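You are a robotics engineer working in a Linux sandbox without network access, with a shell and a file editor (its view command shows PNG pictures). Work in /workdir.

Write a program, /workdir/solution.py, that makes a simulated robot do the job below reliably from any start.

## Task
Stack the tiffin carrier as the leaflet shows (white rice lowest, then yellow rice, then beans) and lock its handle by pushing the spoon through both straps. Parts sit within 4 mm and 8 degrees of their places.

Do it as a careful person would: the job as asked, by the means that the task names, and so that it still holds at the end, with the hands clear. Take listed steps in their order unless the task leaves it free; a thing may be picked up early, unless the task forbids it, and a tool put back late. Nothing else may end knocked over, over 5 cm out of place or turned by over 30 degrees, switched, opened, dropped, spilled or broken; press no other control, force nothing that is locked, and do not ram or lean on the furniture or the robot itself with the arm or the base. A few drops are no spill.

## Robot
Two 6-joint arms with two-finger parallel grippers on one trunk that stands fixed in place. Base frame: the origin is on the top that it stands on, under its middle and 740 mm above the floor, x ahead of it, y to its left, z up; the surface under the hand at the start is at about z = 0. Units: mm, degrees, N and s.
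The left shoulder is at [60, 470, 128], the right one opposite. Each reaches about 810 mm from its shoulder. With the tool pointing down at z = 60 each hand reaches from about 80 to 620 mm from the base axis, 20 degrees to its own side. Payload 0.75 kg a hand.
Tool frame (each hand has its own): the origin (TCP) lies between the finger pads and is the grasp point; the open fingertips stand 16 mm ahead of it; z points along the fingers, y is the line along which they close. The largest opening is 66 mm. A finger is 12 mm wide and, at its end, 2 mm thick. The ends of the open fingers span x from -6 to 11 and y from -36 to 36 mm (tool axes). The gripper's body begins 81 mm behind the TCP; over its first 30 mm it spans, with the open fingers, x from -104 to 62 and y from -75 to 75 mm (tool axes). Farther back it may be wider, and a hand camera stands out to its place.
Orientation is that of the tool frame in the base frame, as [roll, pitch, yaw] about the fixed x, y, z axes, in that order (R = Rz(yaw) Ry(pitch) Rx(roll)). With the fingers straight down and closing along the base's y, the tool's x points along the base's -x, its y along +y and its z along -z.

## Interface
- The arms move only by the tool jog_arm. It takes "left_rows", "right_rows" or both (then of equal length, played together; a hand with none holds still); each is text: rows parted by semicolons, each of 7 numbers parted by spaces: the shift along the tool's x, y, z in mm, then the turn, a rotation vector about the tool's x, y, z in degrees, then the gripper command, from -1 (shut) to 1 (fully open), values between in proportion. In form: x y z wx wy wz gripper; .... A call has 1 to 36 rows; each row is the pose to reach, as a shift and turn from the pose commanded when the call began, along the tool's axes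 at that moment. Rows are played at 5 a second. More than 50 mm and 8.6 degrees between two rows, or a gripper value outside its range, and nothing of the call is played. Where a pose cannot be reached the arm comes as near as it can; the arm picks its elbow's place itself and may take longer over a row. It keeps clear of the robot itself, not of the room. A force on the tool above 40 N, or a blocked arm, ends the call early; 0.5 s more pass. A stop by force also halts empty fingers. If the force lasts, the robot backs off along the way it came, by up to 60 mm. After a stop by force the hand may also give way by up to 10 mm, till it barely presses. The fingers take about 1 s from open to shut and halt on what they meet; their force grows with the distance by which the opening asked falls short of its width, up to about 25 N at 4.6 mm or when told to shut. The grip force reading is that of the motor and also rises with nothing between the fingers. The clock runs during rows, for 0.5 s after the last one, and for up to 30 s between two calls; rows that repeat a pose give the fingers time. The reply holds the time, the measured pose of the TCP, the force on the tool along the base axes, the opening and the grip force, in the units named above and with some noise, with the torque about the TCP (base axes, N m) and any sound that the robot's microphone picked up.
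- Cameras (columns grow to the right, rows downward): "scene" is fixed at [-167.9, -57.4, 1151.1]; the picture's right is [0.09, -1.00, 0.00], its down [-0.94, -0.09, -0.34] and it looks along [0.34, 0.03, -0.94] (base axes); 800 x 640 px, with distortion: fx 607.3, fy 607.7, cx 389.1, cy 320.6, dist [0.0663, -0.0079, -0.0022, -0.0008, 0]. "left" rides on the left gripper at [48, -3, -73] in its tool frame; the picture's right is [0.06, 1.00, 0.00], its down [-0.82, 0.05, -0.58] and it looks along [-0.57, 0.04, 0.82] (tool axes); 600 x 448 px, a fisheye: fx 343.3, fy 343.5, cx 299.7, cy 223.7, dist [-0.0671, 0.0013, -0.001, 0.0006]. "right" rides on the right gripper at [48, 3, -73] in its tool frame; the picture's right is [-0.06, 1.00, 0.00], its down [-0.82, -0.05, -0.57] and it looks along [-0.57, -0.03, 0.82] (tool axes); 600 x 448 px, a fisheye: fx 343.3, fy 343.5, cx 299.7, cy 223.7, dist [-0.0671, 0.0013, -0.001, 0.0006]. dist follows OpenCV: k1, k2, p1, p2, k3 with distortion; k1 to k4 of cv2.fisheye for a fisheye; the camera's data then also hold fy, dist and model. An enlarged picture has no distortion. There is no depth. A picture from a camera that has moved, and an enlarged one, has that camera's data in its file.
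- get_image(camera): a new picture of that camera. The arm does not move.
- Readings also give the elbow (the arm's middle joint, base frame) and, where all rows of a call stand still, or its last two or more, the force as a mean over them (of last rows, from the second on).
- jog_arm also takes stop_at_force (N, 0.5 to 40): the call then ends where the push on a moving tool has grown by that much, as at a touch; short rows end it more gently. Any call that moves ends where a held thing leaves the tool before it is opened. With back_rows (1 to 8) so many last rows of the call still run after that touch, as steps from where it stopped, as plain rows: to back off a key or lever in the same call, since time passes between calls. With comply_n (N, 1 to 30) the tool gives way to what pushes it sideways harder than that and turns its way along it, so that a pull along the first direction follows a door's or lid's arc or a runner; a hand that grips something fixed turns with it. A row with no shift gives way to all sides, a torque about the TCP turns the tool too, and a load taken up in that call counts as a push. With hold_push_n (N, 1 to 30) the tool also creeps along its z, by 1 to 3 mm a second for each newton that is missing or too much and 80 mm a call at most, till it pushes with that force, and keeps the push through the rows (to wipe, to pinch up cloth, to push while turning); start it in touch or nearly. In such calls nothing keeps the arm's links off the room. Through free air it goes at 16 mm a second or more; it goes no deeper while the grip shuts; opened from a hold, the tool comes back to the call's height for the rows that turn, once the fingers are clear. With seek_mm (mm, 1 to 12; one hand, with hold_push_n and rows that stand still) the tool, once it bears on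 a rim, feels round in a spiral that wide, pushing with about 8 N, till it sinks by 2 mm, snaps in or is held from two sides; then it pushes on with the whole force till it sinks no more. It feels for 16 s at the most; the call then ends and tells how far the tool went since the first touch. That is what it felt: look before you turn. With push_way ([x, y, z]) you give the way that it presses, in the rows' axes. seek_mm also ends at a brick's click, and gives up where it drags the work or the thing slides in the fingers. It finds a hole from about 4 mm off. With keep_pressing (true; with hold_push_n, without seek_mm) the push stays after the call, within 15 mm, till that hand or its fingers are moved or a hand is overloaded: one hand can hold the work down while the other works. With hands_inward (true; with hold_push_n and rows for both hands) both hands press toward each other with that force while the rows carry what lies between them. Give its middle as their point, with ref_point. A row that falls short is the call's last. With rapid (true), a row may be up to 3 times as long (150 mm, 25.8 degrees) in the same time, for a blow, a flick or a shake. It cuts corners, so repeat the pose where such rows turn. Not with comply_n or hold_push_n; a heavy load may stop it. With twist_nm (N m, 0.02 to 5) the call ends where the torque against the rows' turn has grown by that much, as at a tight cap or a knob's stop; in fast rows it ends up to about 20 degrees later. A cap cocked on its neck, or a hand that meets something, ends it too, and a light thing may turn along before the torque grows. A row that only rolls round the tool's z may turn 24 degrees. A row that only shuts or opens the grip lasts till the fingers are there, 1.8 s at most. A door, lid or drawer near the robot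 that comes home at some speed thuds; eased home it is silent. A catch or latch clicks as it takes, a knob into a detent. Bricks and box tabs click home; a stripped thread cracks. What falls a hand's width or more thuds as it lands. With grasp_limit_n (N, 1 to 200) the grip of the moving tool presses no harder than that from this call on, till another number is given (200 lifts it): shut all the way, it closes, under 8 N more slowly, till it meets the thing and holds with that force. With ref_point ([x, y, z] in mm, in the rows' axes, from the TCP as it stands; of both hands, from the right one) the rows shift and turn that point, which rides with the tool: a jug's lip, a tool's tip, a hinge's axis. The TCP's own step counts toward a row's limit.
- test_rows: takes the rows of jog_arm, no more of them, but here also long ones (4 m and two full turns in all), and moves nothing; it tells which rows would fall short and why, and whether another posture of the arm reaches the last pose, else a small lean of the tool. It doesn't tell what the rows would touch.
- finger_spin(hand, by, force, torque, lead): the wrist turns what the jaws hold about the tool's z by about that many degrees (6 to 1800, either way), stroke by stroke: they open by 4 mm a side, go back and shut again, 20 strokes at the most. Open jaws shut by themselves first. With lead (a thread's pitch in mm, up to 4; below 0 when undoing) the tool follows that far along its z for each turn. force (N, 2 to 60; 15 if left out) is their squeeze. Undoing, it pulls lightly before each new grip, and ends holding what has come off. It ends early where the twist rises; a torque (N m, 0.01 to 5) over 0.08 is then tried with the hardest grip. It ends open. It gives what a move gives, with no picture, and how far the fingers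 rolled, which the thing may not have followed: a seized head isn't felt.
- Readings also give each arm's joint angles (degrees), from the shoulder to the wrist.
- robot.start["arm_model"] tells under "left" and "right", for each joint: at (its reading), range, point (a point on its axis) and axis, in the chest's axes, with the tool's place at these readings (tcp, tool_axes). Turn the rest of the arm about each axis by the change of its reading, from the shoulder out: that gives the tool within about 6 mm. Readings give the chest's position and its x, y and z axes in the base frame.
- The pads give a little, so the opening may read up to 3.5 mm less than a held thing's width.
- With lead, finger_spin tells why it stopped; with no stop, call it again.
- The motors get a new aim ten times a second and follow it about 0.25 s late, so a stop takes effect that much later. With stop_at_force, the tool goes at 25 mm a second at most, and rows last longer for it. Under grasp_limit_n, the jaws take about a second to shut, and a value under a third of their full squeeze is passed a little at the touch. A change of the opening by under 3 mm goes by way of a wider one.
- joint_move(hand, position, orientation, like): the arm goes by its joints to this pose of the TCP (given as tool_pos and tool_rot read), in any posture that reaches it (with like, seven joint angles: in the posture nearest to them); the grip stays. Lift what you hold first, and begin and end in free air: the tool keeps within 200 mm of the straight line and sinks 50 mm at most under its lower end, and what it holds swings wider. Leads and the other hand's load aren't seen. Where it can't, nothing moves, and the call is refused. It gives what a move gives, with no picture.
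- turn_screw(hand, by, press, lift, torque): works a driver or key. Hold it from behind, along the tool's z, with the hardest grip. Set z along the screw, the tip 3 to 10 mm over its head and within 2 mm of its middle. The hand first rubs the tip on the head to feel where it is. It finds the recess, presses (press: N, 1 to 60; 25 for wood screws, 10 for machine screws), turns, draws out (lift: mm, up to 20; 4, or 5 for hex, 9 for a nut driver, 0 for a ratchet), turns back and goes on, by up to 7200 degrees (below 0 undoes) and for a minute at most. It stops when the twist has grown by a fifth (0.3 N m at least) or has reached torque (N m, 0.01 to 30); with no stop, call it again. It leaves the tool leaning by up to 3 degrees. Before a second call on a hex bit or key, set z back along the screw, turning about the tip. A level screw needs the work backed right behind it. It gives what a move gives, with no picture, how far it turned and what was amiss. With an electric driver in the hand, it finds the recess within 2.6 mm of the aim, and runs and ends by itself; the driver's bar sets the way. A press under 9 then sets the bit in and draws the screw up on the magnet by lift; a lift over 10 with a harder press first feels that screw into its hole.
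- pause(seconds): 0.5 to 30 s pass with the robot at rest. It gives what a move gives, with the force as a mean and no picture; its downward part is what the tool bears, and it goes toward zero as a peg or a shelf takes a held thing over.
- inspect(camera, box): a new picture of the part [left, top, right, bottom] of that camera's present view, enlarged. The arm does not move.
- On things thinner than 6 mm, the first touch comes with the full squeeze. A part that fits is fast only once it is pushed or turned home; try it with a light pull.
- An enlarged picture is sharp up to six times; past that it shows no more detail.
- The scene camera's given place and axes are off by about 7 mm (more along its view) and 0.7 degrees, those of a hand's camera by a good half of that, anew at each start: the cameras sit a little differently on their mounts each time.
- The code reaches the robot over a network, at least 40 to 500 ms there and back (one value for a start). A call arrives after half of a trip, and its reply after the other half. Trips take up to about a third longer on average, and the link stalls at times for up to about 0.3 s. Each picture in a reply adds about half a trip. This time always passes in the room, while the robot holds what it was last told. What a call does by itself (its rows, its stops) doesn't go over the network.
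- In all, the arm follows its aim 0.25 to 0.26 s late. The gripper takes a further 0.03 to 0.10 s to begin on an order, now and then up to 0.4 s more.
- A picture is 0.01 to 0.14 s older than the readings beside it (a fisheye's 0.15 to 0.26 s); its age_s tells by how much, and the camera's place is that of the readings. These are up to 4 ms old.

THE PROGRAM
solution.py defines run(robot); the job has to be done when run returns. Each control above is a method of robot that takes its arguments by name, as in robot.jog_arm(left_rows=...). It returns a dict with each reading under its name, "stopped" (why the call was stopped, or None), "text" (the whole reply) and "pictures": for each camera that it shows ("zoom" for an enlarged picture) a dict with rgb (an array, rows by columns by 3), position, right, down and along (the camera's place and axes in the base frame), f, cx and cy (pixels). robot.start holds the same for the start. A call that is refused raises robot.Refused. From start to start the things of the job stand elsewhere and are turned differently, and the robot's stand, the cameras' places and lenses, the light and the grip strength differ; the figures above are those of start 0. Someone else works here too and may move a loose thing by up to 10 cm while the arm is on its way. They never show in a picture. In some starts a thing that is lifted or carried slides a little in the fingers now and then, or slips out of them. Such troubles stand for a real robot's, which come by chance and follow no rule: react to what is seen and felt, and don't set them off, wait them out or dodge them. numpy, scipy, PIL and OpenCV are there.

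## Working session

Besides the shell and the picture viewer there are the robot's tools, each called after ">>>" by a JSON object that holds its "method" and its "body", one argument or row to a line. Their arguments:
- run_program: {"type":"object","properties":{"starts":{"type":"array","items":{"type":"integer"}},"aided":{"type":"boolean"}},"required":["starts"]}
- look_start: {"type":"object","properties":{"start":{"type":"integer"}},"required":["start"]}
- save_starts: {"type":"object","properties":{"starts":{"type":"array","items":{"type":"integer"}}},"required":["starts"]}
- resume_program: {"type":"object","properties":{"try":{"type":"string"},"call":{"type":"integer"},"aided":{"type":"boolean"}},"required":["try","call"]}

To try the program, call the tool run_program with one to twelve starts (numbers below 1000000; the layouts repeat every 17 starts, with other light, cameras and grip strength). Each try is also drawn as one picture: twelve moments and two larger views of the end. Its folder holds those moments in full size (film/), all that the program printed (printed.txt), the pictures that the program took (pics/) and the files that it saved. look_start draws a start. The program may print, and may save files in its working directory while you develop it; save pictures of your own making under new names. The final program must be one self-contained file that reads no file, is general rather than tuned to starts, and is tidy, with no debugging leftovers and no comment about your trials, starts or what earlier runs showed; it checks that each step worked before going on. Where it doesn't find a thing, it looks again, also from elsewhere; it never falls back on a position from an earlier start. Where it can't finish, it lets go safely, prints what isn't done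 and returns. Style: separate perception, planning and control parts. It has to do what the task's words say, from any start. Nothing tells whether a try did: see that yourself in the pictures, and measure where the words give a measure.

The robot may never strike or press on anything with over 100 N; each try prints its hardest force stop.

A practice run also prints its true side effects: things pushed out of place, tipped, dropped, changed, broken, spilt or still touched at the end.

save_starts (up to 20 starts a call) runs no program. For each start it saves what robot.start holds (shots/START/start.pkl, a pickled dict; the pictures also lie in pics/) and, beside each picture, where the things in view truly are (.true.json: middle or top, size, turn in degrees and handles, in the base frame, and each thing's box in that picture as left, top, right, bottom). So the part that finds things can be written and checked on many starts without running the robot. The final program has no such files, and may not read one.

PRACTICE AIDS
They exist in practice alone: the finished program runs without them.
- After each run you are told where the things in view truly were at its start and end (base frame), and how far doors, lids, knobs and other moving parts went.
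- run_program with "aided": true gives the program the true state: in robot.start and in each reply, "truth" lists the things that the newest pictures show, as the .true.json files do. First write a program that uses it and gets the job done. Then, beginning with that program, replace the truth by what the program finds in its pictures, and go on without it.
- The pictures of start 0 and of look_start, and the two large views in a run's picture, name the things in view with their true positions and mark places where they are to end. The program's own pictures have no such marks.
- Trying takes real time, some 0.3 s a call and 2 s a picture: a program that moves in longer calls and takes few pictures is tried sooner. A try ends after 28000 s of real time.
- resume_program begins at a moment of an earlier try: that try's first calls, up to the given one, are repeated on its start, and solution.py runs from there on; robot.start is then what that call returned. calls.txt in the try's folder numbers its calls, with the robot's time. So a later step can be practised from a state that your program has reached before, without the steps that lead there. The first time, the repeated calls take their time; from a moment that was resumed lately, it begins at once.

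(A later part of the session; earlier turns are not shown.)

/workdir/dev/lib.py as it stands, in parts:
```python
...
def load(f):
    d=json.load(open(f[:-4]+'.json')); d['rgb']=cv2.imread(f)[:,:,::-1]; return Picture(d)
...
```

```bash
cd /workdir; ls src dev; python3 -c "
import pickle,numpy as np
np.set_printoptions(precision=2,suppress=True,linewidth=200)
for s in (0,8):
  L=pickle.load(open(f'runs/011_start{s}/log.pkl','rb')); I=[0,1,3,4,5,6]
  prev=None
  for m,k,it,qt,qc,q in L:
    if m in('plain','d1.5') and prev is not None and k<4: print(s,m,it,'dcmd',(qc-prev[0])[I],'dq',(q-prev[1])[I],'lag',(qc-q)[I])
    prev=(qc,q)
"
```

```text
dev:
Ts.pkl
a.png
b.png
dim_frame.pkl
dim_handle.pkl
dim_lid.pkl
dim_spoon.pkl
dim_tier.pkl
err.py
fing.py
fing2.py
he.py
kin.py
lib.py
m0.png
m1.png
m2.png
meas.py
meas2.py
models0.py
mont.py
r2.py
rect.py

src:
00_head.py
10_geom.py
30_fit.py
0 plain 1 dcmd [-0.22 -0.15 -0.02  0.18  0.07 -0.42] dq [ 0.04  0.03 -0.1   0.27 -0.01 -0.37] lag [-0.49 -0.37 -0.2   0.47 -0.31 -0.8 ]
0 plain 2 dcmd [-0.26 -0.17  0.08 -0.09  0.09 -0.05] dq [-0.36 -0.03  0.03  0.07 -0.1  -0.36] lag [-0.38 -0.51 -0.15  0.31 -0.13 -0.49]
0 plain 0 dcmd [ 0.27 -0.84  1.12 -0.29 -0.19  0.48] dq [-0.03 -0.03  0.3  -0.01  0.03 -0.04] lag [-0.08 -1.33  0.67  0.04 -0.35  0.03]
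0 plain 1 dcmd [ 0.25 -0.8   0.69 -0.17 -0.1   0.45] dq [ 0.11 -0.75  0.68 -0.38 -0.05  0.53] lag [ 0.06 -1.38  0.67  0.25 -0.39 -0.05]
0 plain 2 dcmd [ 0.14 -0.05  0.    0.22 -0.05 -0.08] dq [ 0.18 -0.24  0.32 -0.02 -0.38  0.18] lag [ 0.02 -1.19  0.36  0.49 -0.06 -0.3 ]
0 plain 0 dcmd [-0.01  0.61 -0.88  0.11  0.47 -0.11] dq [ 0.02 -0.04 -0.43  0.31  0.68 -0.1 ] lag [-0.01 -0.53 -0.09  0.29 -0.27 -0.32]
0 plain 1 dcmd [-0.04  0.59 -0.36 -0.08 -0.23 -0.13] dq [ 0.01  0.16 -0.1   0.   -0.16  0.  ] lag [-0.05 -0.11 -0.34  0.21 -0.34 -0.45]
0 plain 2 dcmd [-0.04  0.42 -0.25 -0.08 -0.07 -0.14] dq [-0.01  0.6  -0.51 -0.    0.02 -0.01] lag [-0.09 -0.28 -0.08  0.13 -0.43 -0.58]
0 plain 0 dcmd [ 0.04  0.2  -0.26 -0.11  0.15  0.05] dq [-0.03  0.09 -0.26  0.03  0.06 -0.12] lag [-0.02 -0.18 -0.09 -0.   -0.35 -0.41]
0 plain 1 dcmd [ 0.06  0.16 -0.16 -0.12  0.1   0.07] dq [ 0.08  0.18 -0.11 -0.51 -0.1   0.11] lag [-0.03 -0.2  -0.14  0.39 -0.15 -0.45]
0 plain 2 dcmd [-0.01 -0.02 -0.06  0.4   0.2  -0.04] dq [-0.02  0.18 -0.23  0.51  0.27 -0.15] lag [-0.03 -0.41  0.03  0.28 -0.22 -0.34]
0 d1.5 0 dcmd [ 0.05  0.77 -0.62  0.11  0.36 -0.25] dq [ 0.12  0.79 -0.77  0.3  -0.   -0.59] lag [-0.19 -0.74  0.74  0.19 -0.29  0.1 ]
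0 d1.5 1 dcmd [-0.14 -0.6   0.79 -0.27 -0.11  0.37] dq [-0.   -0.46  1.12 -0.34 -0.18  0.71] lag [-0.32 -0.88  0.41  0.27 -0.22 -0.23]
0 d1.5 2 dcmd [-0.14 -0.14 -0.33  0.07  0.07 -0.33] dq [-0.24 -0.01 -0.65  0.11  0.26 -0.54] lag [-0.22 -1.01  0.73  0.23 -0.41 -0.03]
0 d1.5 0 dcmd [-0.11  0.03 -0.2  -0.08  0.17 -0.1 ] dq [-0.04  0.01 -0.07 -0.1   0.15 -0.03] lag [-0.29 -1.    0.6   0.25 -0.39 -0.1 ]
0 d1.5 1 dcmd [-0.12 -0.01 -0.12  0.11  0.03 -0.02] dq [-0.05  0.   -0.3  -0.17 -0.11 -0.04] lag [-0.35 -1.01  0.78  0.53 -0.25 -0.09]
0 d1.5 2 dcmd [-0.07 -0.01  0.18  0.28  0.14  0.01] dq [-0.44  0.1   0.14  0.47  0.48 -0.08] lag [ 0.02 -1.12  0.82  0.33 -0.59  0.  ]
0 d1.5 0 dcmd [ 0.53 -0.7   1.23 -0.22 -0.95  0.23] dq [ 0.59 -1.2   1.65 -0.23 -0.76  0.3 ] lag [-0.04 -0.61  0.4   0.35 -0.78 -0.06]
0 d1.5 1 dcmd [-0.06  0.49 -0.44  0.01 -0.15 -0.06] dq [ 0.14  0.78 -0.61  0.1  -0.37  0.03] lag [-0.24 -0.9   0.57  0.26 -0.57 -0.15]
0 d1.5 2 dcmd [-0.2  -0.29  0.17 -0.09  0.21 -0.09] dq [-0.2  -0.01 -0.1  -0.18  0.1  -0.09] lag [-0.23 -1.18  0.84  0.36 -0.45 -0.15]
0 d1.5 0 dcmd [ 0.32  0.77 -1.8   0.04  1.13  0.32] dq [ 0.33  0.47 -1.57  0.06  1.11  0.23] lag [-0.24 -0.87  0.62  0.33 -0.43 -0.06]
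0 d1.5 1 dcmd [ 0.    0.26 -0.14 -0.02 -0.02  0.1 ] dq [ 0.18  0.34 -0.05  0.03 -0.09  0.37] lag [-0.41 -0.95  0.53  0.29 -0.37 -0.33]
0 d1.5 2 dcmd [-0.18 -0.08 -0.09 -0.05  0.07 -0.27] dq [-0.38 -0.09 -0.1  -0.01 -0.01 -0.47] lag [-0.21 -0.95  0.54  0.25 -0.29 -0.13]
8 plain 1 dcmd [ 0.1   0.07  0.18  0.02 -0.25 -0.1 ] dq [ 0.11  0.07 -0.1   0.01 -0.27  0.01] lag [ 0.63  0.4  -0.39 -0.39  0.08 -0.04]
8 plain 2 dcmd [-0.01 -0.    0.28  0.01  0.02 -0.11] dq [ 0.07  0.03  0.03  0.01 -0.06 -0.03] lag [ 0.55  0.37 -0.14 -0.39  0.16 -0.12]
8 plain 0 dcmd [-0.01 -0.68  1.05 -0.01 -0.07 -0.01] dq [ 0.02  0.07  0.84 -0.03  0.09 -0.08] lag [ 0.52 -0.39  0.07 -0.37  0.   -0.05]
8 plain 1 dcmd [ 0.   -0.79  0.34  0.02 -0.25  0.11] dq [-0.02 -0.09  0.33  0.1  -0.13 -0.02] lag [ 0.54 -1.09  0.08 -0.45 -0.12  0.08]
8 plain 2 dcmd [ 0.02 -0.7   0.02 -0.08 -0.12  0.13] dq [-0.   -0.79 -0.03  0.06  0.02 -0.1 ] lag [ 0.56 -1.    0.13 -0.59 -0.26  0.31]
8 plain 0 dcmd [ 0.01  0.56 -0.55 -0.14  0.08  0.22] dq [ 0.17 -0.08  0.05 -0.39 -0.09 -0.  ] lag [ 0.41 -0.36 -0.46 -0.34 -0.1   0.53]
8 plain 1 dcmd [-0.12  0.52 -0.47  0.25  0.06  0.26] dq [-0.01  0.03 -0.44  0.39  0.03  0.17] lag [ 0.29  0.13 -0.5  -0.48 -0.06  0.62]
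8 plain 2 dcmd [-0.12  0.49 -0.03 -0.14  0.04  0.09] dq [-0.    0.25  0.01  0.04 -0.05  0.29] lag [ 0.18  0.37 -0.53 -0.66  0.03  0.42]
8 plain 0 dcmd [-0.04  0.6  -0.6  -0.19  0.29 -0.12] dq [ 0.02  0.77 -0.59 -0.42  0.2   0.05] lag [ 0.12  0.2  -0.54 -0.43  0.12  0.25]
8 plain 1 dcmd [-0.06 -0.1  -0.13  0.23  0.14 -0.17] dq [ 0.04 -0.02 -0.2  -0.01  0.22  0.04] lag [ 0.03  0.12 -0.47 -0.19  0.04  0.05]
8 plain 2 dcmd [-0.09 -0.08  0.07  0.24 -0.08 -0.21] dq [-0.03 -0.02  0.05  0.51 -0.1  -0.06] lag [-0.04  0.06 -0.44 -0.46  0.06 -0.09]
8 d1.5 0 dcmd [-0.72  0.77  0.02  0.25  0.12 -0.54] dq [-0.52  1.12  0.3   0.    0.08 -0.43] lag [ 0.07 -0.24 -0.63 -0.29  0.15  0.2 ]
8 d1.5 1 dcmd [ 0.22 -0.66 -0.39 -0.19 -0.06  0.24] dq [ 0.28 -0.49 -0.68 -0.1   0.16  0.3 ] lag [ 0.01 -0.41 -0.34 -0.38 -0.07  0.14]
8 d1.5 2 dcmd [-0.06 -0.16  0.29 -0.08 -0.23 -0.06] dq [-0.26 -0.27 -0.02  0.15 -0.3  -0.16] lag [ 0.2  -0.3  -0.04 -0.62  0.    0.25]
8 d1.5 0 dcmd [-0.06  0.21 -0.08 -0.19  0.27 -0.15] dq [ 0.06  0.22 -0.44 -0.32  0.7  -0.02] lag [ 0.08 -0.31  0.32 -0.49 -0.43  0.12]
8 d1.5 1 dcmd [-0.12  0.02  0.23  0.12 -0.25 -0.13] dq [-0.09 -0.23  0.79  0.13 -0.55 -0.2 ] lag [ 0.05 -0.06 -0.24 -0.5  -0.12  0.19]
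8 d1.5 2 dcmd [-0.03  0.25 -0.56 -0.01  0.31  0.07] dq [-0.13  0.28 -0.7  -0.2   0.42 -0.01] lag [ 0.14 -0.09 -0.09 -0.32 -0.23  0.27]
8 d1.5 0 dcmd [ 0.26 -0.68  1.45  0.16 -0.76  0.24] dq [ 0.19 -0.25  1.15  0.35 -0.88  0.25] lag [ 0.21 -0.51  0.2  -0.52 -0.11  0.25]
8 d1.5 1 dcmd [ 0.06 -0.37  0.17 -0.19  0.2  -0.03] dq [ 0.09 -0.67  0.55 -0.19 -0.09  0.01] lag [ 0.17 -0.22 -0.18 -0.52  0.18  0.22]
8 d1.5 2 dcmd [-0.03  0.3  -0.39 -0.    0.29 -0.03] dq [ 0.13  0.48 -0.7  -0.13  0.71  0.04] lag [ 0.01 -0.39  0.12 -0.39 -0.25  0.15]
8 d1.5 0 dcmd [ 0.18  0.81 -1.61  0.06  0.5   0.28] dq [-0.13  0.6  -1.08  0.14  0.29  0.36] lag [ 0.32 -0.18 -0.4  -0.47 -0.03  0.06]
8 d1.5 1 dcmd [ 0.29  0.23 -0.59 -0.08  0.26 -0.1 ] dq [ 0.46  0.6  -1.29 -0.1   0.09 -0.42] lag [ 0.15 -0.56  0.3  -0.45  0.14  0.38]
8 d1.5 2 dcmd [-0.17 -0.37  0.7   0.02  0.17  0.32] dq [-0.13 -0.47  0.79 -0.03  0.48  0.56] lag [ 0.11 -0.46  0.21 -0.4  -0.17  0.14]
```

```bash
cd /workdir; ls; ls src dev runs; cat src/00_head.py src/10_geom.py
```

```text
dev
pics
runs
shots
solution.py
src
start0
dev:
Ts.pkl
a.png
b.png
dim_frame.pkl
dim_handle.pkl
dim_lid.pkl
dim_spoon.pkl
dim_tier.pkl
err.py
fing.py
fing2.py
he.py
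kin.py
lib.py
m0.png
m1.png
m2.png
meas.py
meas2.py
models0.py
mont.py
r2.py
rect.py

runs:
002_start2
002_start3
003_start2
003_start3
004_start3
005_start0
007_start3
008_start3
009_start0
009_start14
010_start1
010_start4
010_start5
010_start6
011_start0
011_start5
011_start8

src:
00_head.py
10_geom.py
30_fit.py
"""Stack a tiffin carrier and lock its handle with the spoon.

Parts of the program:
  geometry    poses, twists and the shapes of the things
  perception  pictures, edge fitting and a filter that keeps the room's state
  planning    arm kinematics, clearances, grasps and viewpoints
  control     arm motion, picking, threading and the job itself

Lengths are in mm, angles in degrees unless a name says otherwise.
"""
import itertools

import cv2
import numpy as np
from scipy.spatial import ConvexHull
from scipy.spatial.transform import Rotation

X, Y, Z = np.eye(3)
HANDS = ("left", "right")


class Trouble(Exception):
    """A step did not work out."""


# ----------------------------------------------------------------------------
# Geometry
# ----------------------------------------------------------------------------

def pose(rotation=None, position=(0, 0, 0)):
    T = np.eye(4)
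    if rotation is not None:
        T[:3, :3] = rotation
    T[:3, 3] = position
    return T


def shift(x, y, z):
    return pose(None, (x, y, z))


def turn(axis, degrees):
    x, y, z = axis
    K = np.array([[0, -z, y], [z, 0, -x], [-y, x, 0]])
    a = np.radians(degrees)
    return pose(np.eye(3) + np.sin(a) * K + (1 - np.cos(a)) * K @ K)


def standing(x, y, yaw, z=0.0):
    return shift(x, y, z) @ turn(Z, yaw)


def inverse(T):
    return pose(T[:3, :3].T, -T[:3, :3].T @ T[:3, 3])


def apply(T, points):
    return np.asarray(points, float) @ T[:3, :3].T + T[:3, 3]


def from_step(step):
    """Pose of a step: a shift followed by a rotation vector in degrees."""
    return pose(Rotation.from_rotvec(step[3:], degrees=True).as_matrix(), step[:3])


def to_step(T):
    return np.r_[T[:3, 3], Rotation.from_matrix(T[:3, :3]).as_rotvec(degrees=True)]


def carry_step(T):
    """Matrix that takes a small step in frame T to the same step in T's parent."""
    R = T[:3, :3]
    A = np.zeros((6, 6))
    A[:3, :3] = A[3:, 3:] = R
    A[:3, 3:] = np.cross(T[:3, 3], R.T).T * np.radians(1)
    return A


def unit(v):
    v = np.asarray(v, float)
    return v / (np.linalg.norm(v, axis=-1, keepdims=True) + 1e-12)


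def norm(v):
    return float(np.linalg.norm(v))


def heading(v):
    return float(np.degrees(np.arctan2(v[1], v[0])))


def wrap(angle, period=360.0):
    return (angle + period / 2) % period - period / 2


def tilt_of(T):
    return float(np.degrees(np.arccos(np.clip(T[2, 2], -1, 1))))


def box_corners(x, y, z):
    return np.array(list(itertools.product(x, y, z)), float)


def ring(radius, z, count=24):
    a = np.arange(count) * 2 * np.pi / count
    return np.c_[radius * np.cos(a), radius * np.sin(a), np.full(count, float(z))]


class Shape:
    """A rigid body as visible edges and as convex solids that hide and collide."""

    def __init__(self):
        self.points = np.zeros((0, 3))
        self.tangents = np.zeros((0, 3))
        self.rods = []
        self.solids = []
        self.corners = []

    def _add(self, points, tangents):
        self.points = np.r_[self.points, points]
        self.tangents = np.r_[self.tangents, np.broadcast_to(unit(tangents), points.shape)]

    def path(self, corners, closed=False, spacing=3.0):
        corners = np.asarray(corners, float)
        ends = np.roll(corners, -1, 0) if closed else corners[1:]
        for a, b in zip(corners, ends):
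            length = norm(b - a)
            count = int(max(length / spacing, min(length / 1.3, 6)) + 0.5) or 1
            self._add(a + np.outer((np.arange(count) + 0.5) / count, b - a), b - a)

    def oval(self, radius, z, x=0.0, width=None, spacing=3.0):
        width = width or radius
        count = int(max(np.pi * (radius + width) / spacing, 32))
        a = np.arange(count) * 2 * np.pi / count
        self._add(np.c_[x + radius * np.cos(a), width * np.sin(a), np.full(count, float(z))],
                  np.c_[-radius * np.sin(a), width * np.cos(a), np.zeros(count)])

    def cut(self, outline, depth):
        """Edges of a flat outline drawn out along `depth`."""
        outline = np.asarray(outline, float)
        self.path(outline, closed=True)
        self.path(outline + depth, closed=True)
        for corner in outline:
            self.path([corner, corner + depth])

    def solid(self, corners):
        corners = np.asarray(corners, float)
        planes = ConvexHull(corners).equations
        self.solids.append(planes[np.unique(planes.round(3), axis=0, return_index=True)[1]])
        self.corners.append(corners)

    def block(self, x, y, z):
        self.solid(box_corners(x, y, z))

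    def rod(self, a, b, radius):
        """A cylinder: its outline depends on where it is seen from."""
        a, b = np.array(a, float), np.array(b, float)
        self.rods.append((a, b, radius))
        along = unit(b - a)
        side = unit(np.cross(along, X if abs(along[0]) < 0.9 else Y))
        section = ring(radius, 0, 24 if radius > 5 else 6) @ np.array([side, np.cross(along, side), along])
        self.solid(np.r_[a + section, b + section])

    def edges(self, eye):
        """Edge points and their directions, for an eye in the shape's frame."""
        points, tangents = [self.points], [self.tangents]
        for a, b, radius in self.rods:
            along = unit(b - a)
            away = eye - a - along * ((eye - a) @ along)
            cosine = radius / norm(away)
            if cosine < 0.98:
                count = int(norm(b - a) / 2.5) + 1
                spine = a + np.outer((np.arange(count) + 0.5) / count, b - a) + radius * cosine * unit(away)
                side = radius * np.sqrt(1 - cosine ** 2) * np.cross(along, unit(away))
                points += [spine + side, spine - side]
                tangents.append(np.tile(along, (2 * count, 1)))
        return np.concatenate(points), np.concatenate(tangents)

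    def hides(self, eye, points, margin):
        """Which sight lines pass through a solid grown by `margin`."""
        hidden = np.zeros(len(points), bool)
        for planes in self.solids:
            at_eye = planes[:, :3] @ eye + planes[:, 3] - margin
            rate = (points - eye) @ planes[:, :3].T
            rate[np.abs(rate) < 1e-9] = 1e-9
            crossing = -at_eye / rate
            enter = np.where(rate < 0, crossing, 0).max(1, initial=0)
            leave = np.where(rate > 0, crossing, 1).min(1, initial=1)
            hidden |= enter < leave
        return hidden

    def gap(self, points):
        """About how far the nearest of the points is from the solids."""
        return min((points @ p[:, :3].T + p[:, 3]).max(1).min() for p in self.solids)
```

```bash
cd /workdir; cat src/30_fit.py; cat dev/lib.py dev/models0.py dev/kin.py
```

```text
# ----------------------------------------------------------------------------
# Perception: pictures and edge fitting
# ----------------------------------------------------------------------------

class Picture:
    """One camera picture with its lens model."""

    def __init__(self, data):
        self.rgb = np.ascontiguousarray(data["rgb"])
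        self.size = np.array(self.rgb.shape[1::-1])
        self.focal = np.array([data["f"], data.get("fy", data["f"])], float)
        self.centre = np.array([data["cx"], data["cy"]], float)
        self.fisheye = data.get("model") == "fisheye"
        self.dist = np.array(data.get("dist", [0, 0]), float)
        axes = np.array([data["right"], data["down"], data["along"]], float).T
        self.given_pose = pose(Rotation.from_matrix(axes).as_matrix(), data["position"])
        self._slopes = None

    def project(self, points):
        """Pixels of points in the camera's frame."""
        radial = np.hypot(points[..., 0], points[..., 1]) + 1e-9
        if self.fisheye:
            angle = np.arctan2(radial, points[..., 2])
            reach = angle * (1 + sum(k * angle ** (2 * i + 2) for i, k in enumerate(self.dist)))
        else:
            reach = np.minimum(radial / np.maximum(points[..., 2], 1e-3), 3.0)
            reach = reach * (1 + self.dist[0] * reach ** 2 + self.dist[1] * reach ** 4)
        return self.centre + self.focal * points[..., :2] * (reach / radial)[..., None]

    def shows(self, pixels, border=3):
        inside = ((pixels > border) & (pixels < self.size - 1 - border)).all(-1)
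        if self.fisheye:
            inside &= np.linalg.norm(pixels - self.centre, axis=-1) < 0.54 * self.size[0]
        return inside

    def sample(self, image, pixels):
        pixels = pixels.astype(np.float32)
        return cv2.remap(image, pixels[..., 0], pixels[..., 1], cv2.INTER_LINEAR, borderMode=cv2.BORDER_REPLICATE)

    def slopes(self):
        """Gradients of brightness and of two colour contrasts."""
        if self._slopes is None:
            r, g, b = np.log(self.rgb.astype(np.float32) + 20).transpose(2, 0, 1)
            layers = cv2.GaussianBlur(np.dstack([(r + g + b) / 3, b - r, g - (r + b) / 2]), (0, 0), 0.8)
            self._slopes = [cv2.Sobel(layers, -1, dx, 1 - dx, scale=1 / 8) for dx in (1, 0)]
        return self._slopes


class EdgeSearch:
    """The picture's edges found across each visible edge point of a posed shape.

    Offsets are in mm at the thing, and `rates` tells how a step of the shape
    (in its own frame) moves each point across its edge.
    """

    KEPT = 7

    def __init__(self, picture, shape, T, blockers, spread, least=1.5):
        eye = inverse(T)[:3, 3]
        points, tangents = shape.edges(eye)
        seen = apply(T, points)
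        keep = picture.shows(picture.project(seen))
        keep[keep] = ~shape.hides(eye, points[keep], -0.15)
        for other, other_T, margin in blockers:
            back = inverse(other_T)
            keep[keep] = ~other.hides(back[:3, 3], apply(back, seen[keep]), margin)
        keep &= np.abs((unit(points - eye) * tangents).sum(1)) < 0.96
        self.points, tangents, seen = points[keep], tangents[keep], seen[keep]
        self.count = len(seen)
        if self.count < 12:
            self.count = 0
            return
        self.pixels = picture.project(seen)
        by_axis = np.stack([picture.project(seen + 0.1 * axis) - self.pixels for axis in T[:3, :3].T], 2) * 10
        run = np.einsum("nij,nj->ni", by_axis, tangents)
        self.normals = unit(run)[:, ::-1] * [1, -1]
        across = np.einsum("ni,nij->nj", self.normals, by_axis)
        self.scale = np.linalg.norm(across, axis=1)
        across = unit(across)
        self.rates = np.c_[across, np.cross(self.points, across) * np.radians(1)]
        self.doubt = np.sqrt(np.einsum("ni,ij,nj->n", self.rates, spread, self.rates))
        self._find_edges(picture, run, np.clip(3 * self.doubt, least, 45) + 2 / self.scale)

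    def _find_edges(self, picture, run, reach):
        half = int(min((reach * self.scale).max(), 160)) + 2
        steps = np.arange(-half, half + 1)
        line = self.pixels[:, None] + steps[None, :, None] * self.normals[:, None]
        nx, ny = self.normals.T[:, :, None, None]
        stride = unit(run) * np.clip(0.5 * np.linalg.norm(run, axis=1), 1.0, 4.0)[:, None]
        across, power = 0, 0
        for k in (-1, 0, 1):
            gx, gy = (picture.sample(s, line + k * stride[:, None]) for s in picture.slopes())
            across = across + (gx * nx + gy * ny) / 3
            power = power + (gx ** 2 + gy ** 2).sum(2) / 3
        strength = np.linalg.norm(across, axis=2)
        weight = (strength ** 2 / (power + 1e-9)) ** 3 * strength ** 2 / (strength ** 2 + 0.012 ** 2)
        weight *= 0.75 + 0.25 * strength / (strength + 0.05)
        before, here, after = strength[:, :-2], strength[:, 1:-1], strength[:, 2:]
        offsets = (steps[1:-1] + 0.5 * (before - after) / np.minimum(before - 2 * here + after, -1e-9))
        offsets /= self.scale[:, None]
        peak = (here > before) & (here >= after) & picture.shows(line[:, 1:-1], 2) & (np.abs(offsets) < reach[:, None])
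        weight = np.where(peak, weight[:, 1:-1], 0)
        best = np.argsort(-weight, axis=1)[:, :self.KEPT]
        self.weights = np.take_along_axis(weight, best, 1)
        self.offsets = np.where(self.weights > 0, np.take_along_axis(offsets, best, 1), 1e3)
        self.reach = reach

    def _votes(self, moved, blur):
        """Each found edge's vote for points that have moved so far."""
        return self.weights * np.exp(-0.5 * ((self.offsets - moved[..., None]) / blur[:, None]) ** 2)

    def _blur(self, blur):
        return np.maximum(blur, 0.8 / self.scale)

    def support(self, step, blur=0.35):
        """For each point, from 0 to 1, how well an edge of the picture lies on it."""
        return self._votes(self.rates @ step, self._blur(blur)).max(1)

    def scores(self, steps, blur):
        """Summed support of many steps at once, less what clutter gives by chance."""
        blur = self._blur(blur)
        grid = np.linspace(-1, 1, int(np.clip(4 * (self.reach / blur).max(), 21, 241)))
        table = self._votes(grid[:, None] * self.reach, blur).max(2)
        table -= 0.7 * table.mean(0)
        table[[0, -1]] = 0
        index = np.clip(((steps @ self.rates.T) / self.reach + 1) * (len(grid) - 1) / 2 + 0.5, 0, len(grid) - 1)
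        return table[index.astype(int), np.arange(self.count)].sum(1)

    def equations(self, step, blur):
        """Weighted normal equations that draw the points to their nearest edges."""
        blur = self._blur(blur)
        votes = self._votes(self.rates @ step, blur)
        best = votes.argmax(1)[:, None]
        weight = np.take_along_axis(votes, best, 1)[:, 0] / (8 * blur ** 2)
        target = np.take_along_axis(self.offsets, best, 1)[:, 0]
        return (self.rates.T * weight) @ self.rates, self.rates.T @ (weight * target)


class Fit:
    """The pose of a shape in a camera's frame, from the edges in its pictures.

    `spread` is the covariance of the guess, as a step in the shape's frame.
    `blockers` are (shape, pose in the camera's frame, margin) that may hide it.
    """

    def __init__(self, pictures, shape, guess, spread, blockers=()):
        self.T, self.quality, self.count = guess, 0.0, 0
        self.information = np.zeros((6, 6))
        self.searches = []
        spread = spread + np.diag([1e-4] * 6)
        stiffness = np.linalg.inv(spread)
        window = spread
        for stage in range(4):
            searches = [EdgeSearch(p, shape, self.T, blockers, window) for p in pictures]
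            searches = [s for s in searches if s.count]
            if not searches:
                return
            home = to_step(inverse(self.T) @ guess)
            if stage < 2:
                starts, blur = self._hunt(searches, window, home, stiffness)
            else:
                starts, blur = [np.zeros(6)], 0.6
            settled = [self._settle(searches, start, blur, home, stiffness) for start in starts]
            _, step, self.information, pull = max(settled, key=lambda s: s[0])
            self.T = self.T @ from_step(step)
            window = np.linalg.inv(stiffness + self.information / (250 if stage == 0 else 10))
        self.searches = searches
        self.pull = pull - self.information @ step
        self.points = np.concatenate([s.points for s in searches])
        self.support = np.concatenate([s.support(step) for s in searches])
        self.count, self.quality = len(self.support), float(self.support.mean())

    @staticmethod
    def _hunt(searches, window, home, stiffness):
        """Random search, from coarse to fine, for the few most promising steps."""
        random = np.random.default_rng(0)
        root = np.linalg.cholesky(window)
        doubt = np.sqrt(np.mean(np.concatenate([s.doubt for s in searches]) ** 2))
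        steps = random.normal(size=(2500, 6)) @ root.T
        steps[0] = 0
        rates = np.concatenate([s.rates for s in searches])
        blur = max(doubt / 4, 0.4)
        for _ in range(4):
            score = sum(s.scores(steps, blur) for s in searches)
            score -= np.einsum("ni,ij,nj->n", steps - home, stiffness, steps - home)
            best = steps[np.argsort(-score)[:60]]
            jitter = np.linalg.inv(np.linalg.inv(window) * 4 + rates.T @ rates / len(rates) / (0.6 * blur) ** 2)
            steps = np.r_[best, np.repeat(best, 20, 0) + random.normal(size=(1200, 6)) @ np.linalg.cholesky(jitter).T]
            blur = max(blur * 0.65, 0.4)
        starts = []
        for step in best:
            if len(starts) < 8 and all(np.abs(rates @ (step - other)).mean() > 0.7 * blur for other in starts):
                starts.append(step)
        return starts, blur * 1.3

    @staticmethod
    def _settle(searches, step, blur, home, stiffness):
        for blur in np.r_[np.geomspace(blur, 0.3, 8), [0.3] * 3]:
            information, pull = map(sum, zip(*(s.equations(step, blur) for s in searches)))
            step = np.linalg.solve(information + stiffness, pull + stiffness @ home)
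        score = sum(s.support(step).sum() for s in searches) - (step - home) @ stiffness @ (step - home)
        return score, step, information, pull


import glob, json, pickle, os, sys
_src=''.join(open(f).read() for f in sorted(glob.glob('/workdir/src/*.py')))
exec(compile(_src,'solution_all','exec'),globals())
def load(f):
    d=json.load(open(f[:-4]+'.json')); d['rgb']=cv2.imread(f)[:,:,::-1]; return Picture(d)
def overlay(pic,fits,scale=1):
    im=cv2.resize(pic.rgb[:,:,::-1],None,fx=scale,fy=scale,interpolation=cv2.INTER_CUBIC).copy()
    for shape,T,bl in fits:
        s=EdgeSearch(pic,shape,T,bl,np.eye(6)*1e-4)
        if not s.count: continue
        for p,w in zip(s.pixels,s.support(np.zeros(6))):
            c=tuple(int(v) for v in ((p+0.5)*scale-0.5)*16)
            cv2.circle(im,c,18,(0,255,0) if w>0.35 else (0,0,255),-1,cv2.LINE_AA,4)
    return im
def mont(ims,cols,out,sc=1):
    ims=[cv2.resize(i,None,fx=sc,fy=sc,interpolation=cv2.INTER_AREA) for i in ims] if sc!=1 else ims
    H=max(i.shape[0] for i in ims);W=max(i.shape[1] for i in ims)
    M=np.zeros(((len(ims)+cols-1)//cols*H,cols*W,3),np.uint8)
    for k,i in enumerate(ims):
        r,c=divmod(k,cols); M[r*H:r*H+i.shape[0],c*W:c*W+i.shape[1]]=i
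    cv2.imwrite(out,M)
np.set_printoptions(precision=2,suppress=True,linewidth=180)
from lib import *
def frame(d):
    s=Shape(); s.oval(d['R'],0); s.oval(d['R'],d['t']); s.solid(np.r_[ring(d['R'],0),ring(d['R'],d['t'])])
    for k in (1,-1):
        x0,x1=k*d['xi'],k*d['xo']; w=d['w']
        o=[(x0,w,d['t']),(x0,w,d['zs']),(x0,d['wt'],d['H']),(x0,-d['wt'],d['H']),(x0,-w,d['zs']),(x0,-w,d['t'])]
        s.cut(o,(x1-x0)*X)
        s.cut([(x0,d['hw'],d['h0']),(x0,d['hw'],d['h1']),(x0,-d['hw'],d['h1']),(x0,-d['hw'],d['h0'])],(x1-x0)*X)
        s.block((x0,x1),(-w,w),(0,d['h0'])); s.block((x0,x1),(d['hw'],w),(0,d['zs'])); s.block((x0,x1),(-d['hw'],-w),(0,d['zs']))
        s.solid(np.r_[box_corners((x0,x1),(-w,w),(d['h1'],d['zs'])),box_corners((x0,x1),(-d['wt'],d['wt']),(d['H'],))])
    return s
def tier(d):
    s=Shape(); H=d['H']
    s.oval(d['R'],H); s.oval(d['Ri'],H); s.oval(d['Rb'],d['zb']); s.rod((0,0,d['zb']),(0,0,H),d['Rb'])
    for k in (1,-1):
        z0,z1=H-d['l0'],H-d['l1']
        for x,y in ((d['xo'],d['yo']),(d['xi'],d['yi'])):
            r=np.sqrt(52**2-y*y)
            for z in (z0,z1): s.path([(k*r,y,z),(k*x,y,z),(k*x,-y,z),(k*r,-y,z)])
            for yy in (y,-y): s.path([(k*x,yy,z0),(k*x,yy,z1)])
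        s.block((k*d['xi'],k*d['xo']),(-d['yo'],d['yo']),(z0,z1))
        for m in (1,-1): s.block((k*49,k*d['xo']),(m*d['yi'],m*d['yo']),(z0,z1))
    return s
def lid(d):
    s=Shape(); s.oval(d['R'],d['z0']); s.oval(d['R'],d['z1']); s.oval(d['r'],d['k0']); s.oval(d['r'],d['k1'])
    s.rod((0,0,d['k0']),(0,0,d['k1']),d['r']); s.solid(np.r_[ring(d['R'],d['z0']),ring(d['R'],d['z1']),ring(12,12)])
    return s
def handle(d):
    s=Shape(); L,W,t=d['L'],d['W'],d['t']
    s.cut([(L,W,0),(L,-W,0),(-L,-W,0),(-L,W,0)],t*Z); s.block((-d['si'],d['si']),(-W,W),(0,t))
    s.rod((-d['gl'],0,d['gz']),(d['gl'],0,d['gz']),d['gr'])
    for k in (1,-1):
        s.cut([(k*d['si'],d['sw'],0),(k*d['so'],d['sw'],0),(k*d['so'],-d['sw'],0),(k*d['si'],-d['sw'],0)],t*Z)
        s.block((k*d['so'],k*L),(-W,W),(0,t))
        for m in (1,-1):
            s.block((0,k*L),(m*d['sw'],m*W),(0,t))
            s.rod((k*d['wx'],m*d['wy'],t),(k*d['wx'],m*d['wy'],d['wz']),d['wr'])
            s.rod((k*d['wx'],m*d['wy'],d['wz']),(k*d['wx2'],m*d['wy2'],d['gz']),d['wr'])
    return s
def spoon(d):
    s=Shape(); w=d['w']; x0=d['x0']
    o=np.array([(d['xn'],w,0),(d['xs'],w,0),(x0,d['wt'],0),(x0,-d['wt'],0),(d['xs'],-w,0),(d['xn'],-w,0)])
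    s.path(o); s.path(o-[0,0,d['t']]); s.solid(np.r_[o,o-[0,0,d['t']]])
    s.oval(d['a'],d['zb'],x=d['xb'],width=d['b'])
    return s
DIM=dict(
 frame=dict(R=57.5,t=3,xi=54,xo=57,w=9,zs=175,wt=4.5,H=185,hw=6,h0=163.5,h1=170),
 tier=dict(R=52,Ri=50,Rb=52,zb=4,H=58,l0=14,l1=6,xo=62,yo=13.5,xi=60,yi=11.5),
 lid=dict(R=53,z0=4,z1=6,r=12,k0=15,k1=24),
 handle=dict(L=66,W=17,t=3,si=52.5,so=58.5,sw=10.5,gl=30,gz=50,gr=8,wx=44,wy=13,wz=33,wr=1.7,wx2=40,wy2=2),
 spoon=dict(w=4.5,x0=-99.5,xs=-89,wt=2,xn=56,t=2,a=22,b=14.5,xb=77.5,zb=0))
DIM['frame']=dict(R=57.7,t=3,xi=55,xo=57.5,w=9,zs=177,wt=5,H=185,hw=5.6,h0=168,h1=174)
DIM['tier']=dict(R=52,Ri=50.3,Rb=51.9,zb=4,H=58,l0=17,l1=8,xo=62,yo=12.7,xi=59.8,yi=10.5)
DIM['spoon']=dict(w=4,x0=-99.5,xs=-91.3,wt=1.8,xn=56,t=2,a=20.6,b=14.3,xb=77.5,zb=0.3)
import numpy as np
from scipy.spatial.transform import Rotation as Rot
def rot(axis, deg):
    return Rot.from_rotvec(np.radians(deg)*np.asarray(axis,float)).as_matrix()
def pose(R=None,p=(0,0,0)):
    T=np.eye(4)
    if R is not None: T[:3,:3]=R
    T[:3,3]=p
    return T
def inv(T):
    return pose(T[:3,:3].T,-T[:3,:3].T@T[:3,3])
def read_pose(r,h):
    return pose(Rot.from_euler('xyz',r[h+'_tool_rot'],degrees=True).as_matrix(),r[h+'_tool_pos'])
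def fk(h,q):
    s=1 if h=='right' else -1
    R=rot([0,0,1],s*q[0])@rot([0,1,0],q[1]); p=np.array([60,-470*s,128.])+R@[59.55,0,300]
    R=R@rot([0,1,0],q[3]-90); p=p+R@[300,0,0]
    R=R@rot([1,0,0],s*q[4])@rot([0,1,0],q[5])@rot([1,0,0],s*q[6]); p=p+R@[199.7,0,0]
    return pose(R@np.array([[0,0,1],[0,1,0],[-1,0,0]]),p)
LIM=np.array([[-175,175],[-104,70],[-1,1],[13,178],[-175,175],[-105,126],[-175,175.]])
def ik(h,T):
    s=1 if h=='right' else -1
    w=T[:3,3]-199.7*T[:3,2]-[60,-470*s,128.]
    a=np.arctan2(w[1],w[0]); r=np.hypot(w[0],w[1]); d=np.hypot(r,w[2]); L1=np.hypot(59.55,300)
    c=(d*d-L1*L1-300**2)/(2*L1*300)
    if abs(c)>1: return None
    b=np.arccos(c); off=np.arctan2(59.55,300)
    up=np.arctan2(r,w[2])-np.arctan2(300*np.sin(b),L1+300*np.cos(b))
    q1,q3=np.degrees(up-off),np.degrees(b+off)
    R=(rot([0,0,1],np.degrees(a))@rot([0,1,0],q1+q3-90)).T@T[:3,:3]@np.array([[0,0,1],[0,1,0],[-1,0,0]]).T
    e=Rot.from_matrix(R).as_euler('XYX',degrees=True)
    return np.array([s*np.degrees(a),q1,0,q3,s*e[0],e[1],s*e[2]])
def tool(p,yaw,tilt=0):
    "camera looks toward heading yaw; tilt leans the fingers that way"
    return pose(rot([0,0,1],yaw)@rot([0,1,0],-tilt)@np.diag([-1.,1,-1]),p)
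class Arm:
    def __init__(s,robot,h):
        s.robot,s.h=robot,h; s.r=robot.start; s.cmd=read_pose(s.r,h); s.g=1
    def play(s,Ts,g=None,**k):
        if g is not None: s.g=g
        while Ts:
            ch,Ts=Ts[:18],Ts[18:]
            rows=[]
            for T in ch:
                D=inv(s.cmd)@T
                rows.append(' '.join('%.3f'%v for v in [*D[:3,3],*np.degrees(Rot.from_matrix(D[:3,:3]).as_rotvec()),s.g]))
            s.r=s.robot.jog_arm(**{s.h+'_rows':';'.join(rows)},**k)
            s.cmd=ch[-1]
            if s.r['stopped']:
                print('STOP',s.r['stopped']); s.cmd=read_pose(s.r,s.h); break
        return s.r
    def line(s,T,step=35,**k):
        D=inv(s.cmd)@T; w=Rot.from_matrix(D[:3,:3]).as_rotvec()
        n=int(max(np.linalg.norm(D[:3,3])/step,np.degrees(np.linalg.norm(w))/7))+1
        return s.play([s.cmd@pose(Rot.from_rotvec(w*t).as_matrix(),D[:3,3]*t) for t in np.arange(1,n+1)/n],**k)
    def go(s,T,**k):
        a,b=ik(s.h,s.cmd),ik(s.h,T)
        assert b is not None and (b>=LIM[:,0]).all() and (b<=LIM[:,1]).all(),b
        n=1
        while True:
            Ts=[fk(s.h,a+(b-a)*t) for t in np.arange(0,n+1)/n]
            Ds=[inv(x)@y for x,y in zip(Ts,Ts[1:])]
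            if all(np.linalg.norm(D[:3,3])<40 and Rot.from_matrix(D[:3,:3]).magnitude()<np.radians(8) for D in Ds): break
            n+=1
        return s.play(Ts[1:],**k)
    def now(s): return read_pose(s.r,s.h)
def proj(p, X):
    d = np.asarray(X,float)-p['position']
    x,y=(d@p['right'])/(d@p['along']),(d@p['down'])/(d@p['along'])
    if p.get('model')=='fisheye':
        r=np.hypot(x,y); t=np.arctan(r); k=t*(1+p['dist'][0]*t*t)/r; x,y=x*k,y*k
    return p['cx']+p['f']*x,p['cy']+p['f']*y
def zoom(robot,cam,P,X,size):
    u,v=proj(P,X); h=size*0.5*P['f']/np.linalg.norm(np.asarray(X)-P['position']); H,W=P['rgb'].shape[:2]
    try: return robot.inspect(camera=cam,box=[int(max(u-h*1.3,0)),int(max(v-h,0)),int(min(u+h*1.3,W-1)),int(min(v+h,H-1))])
    except robot.Refused as e: print(e)
```

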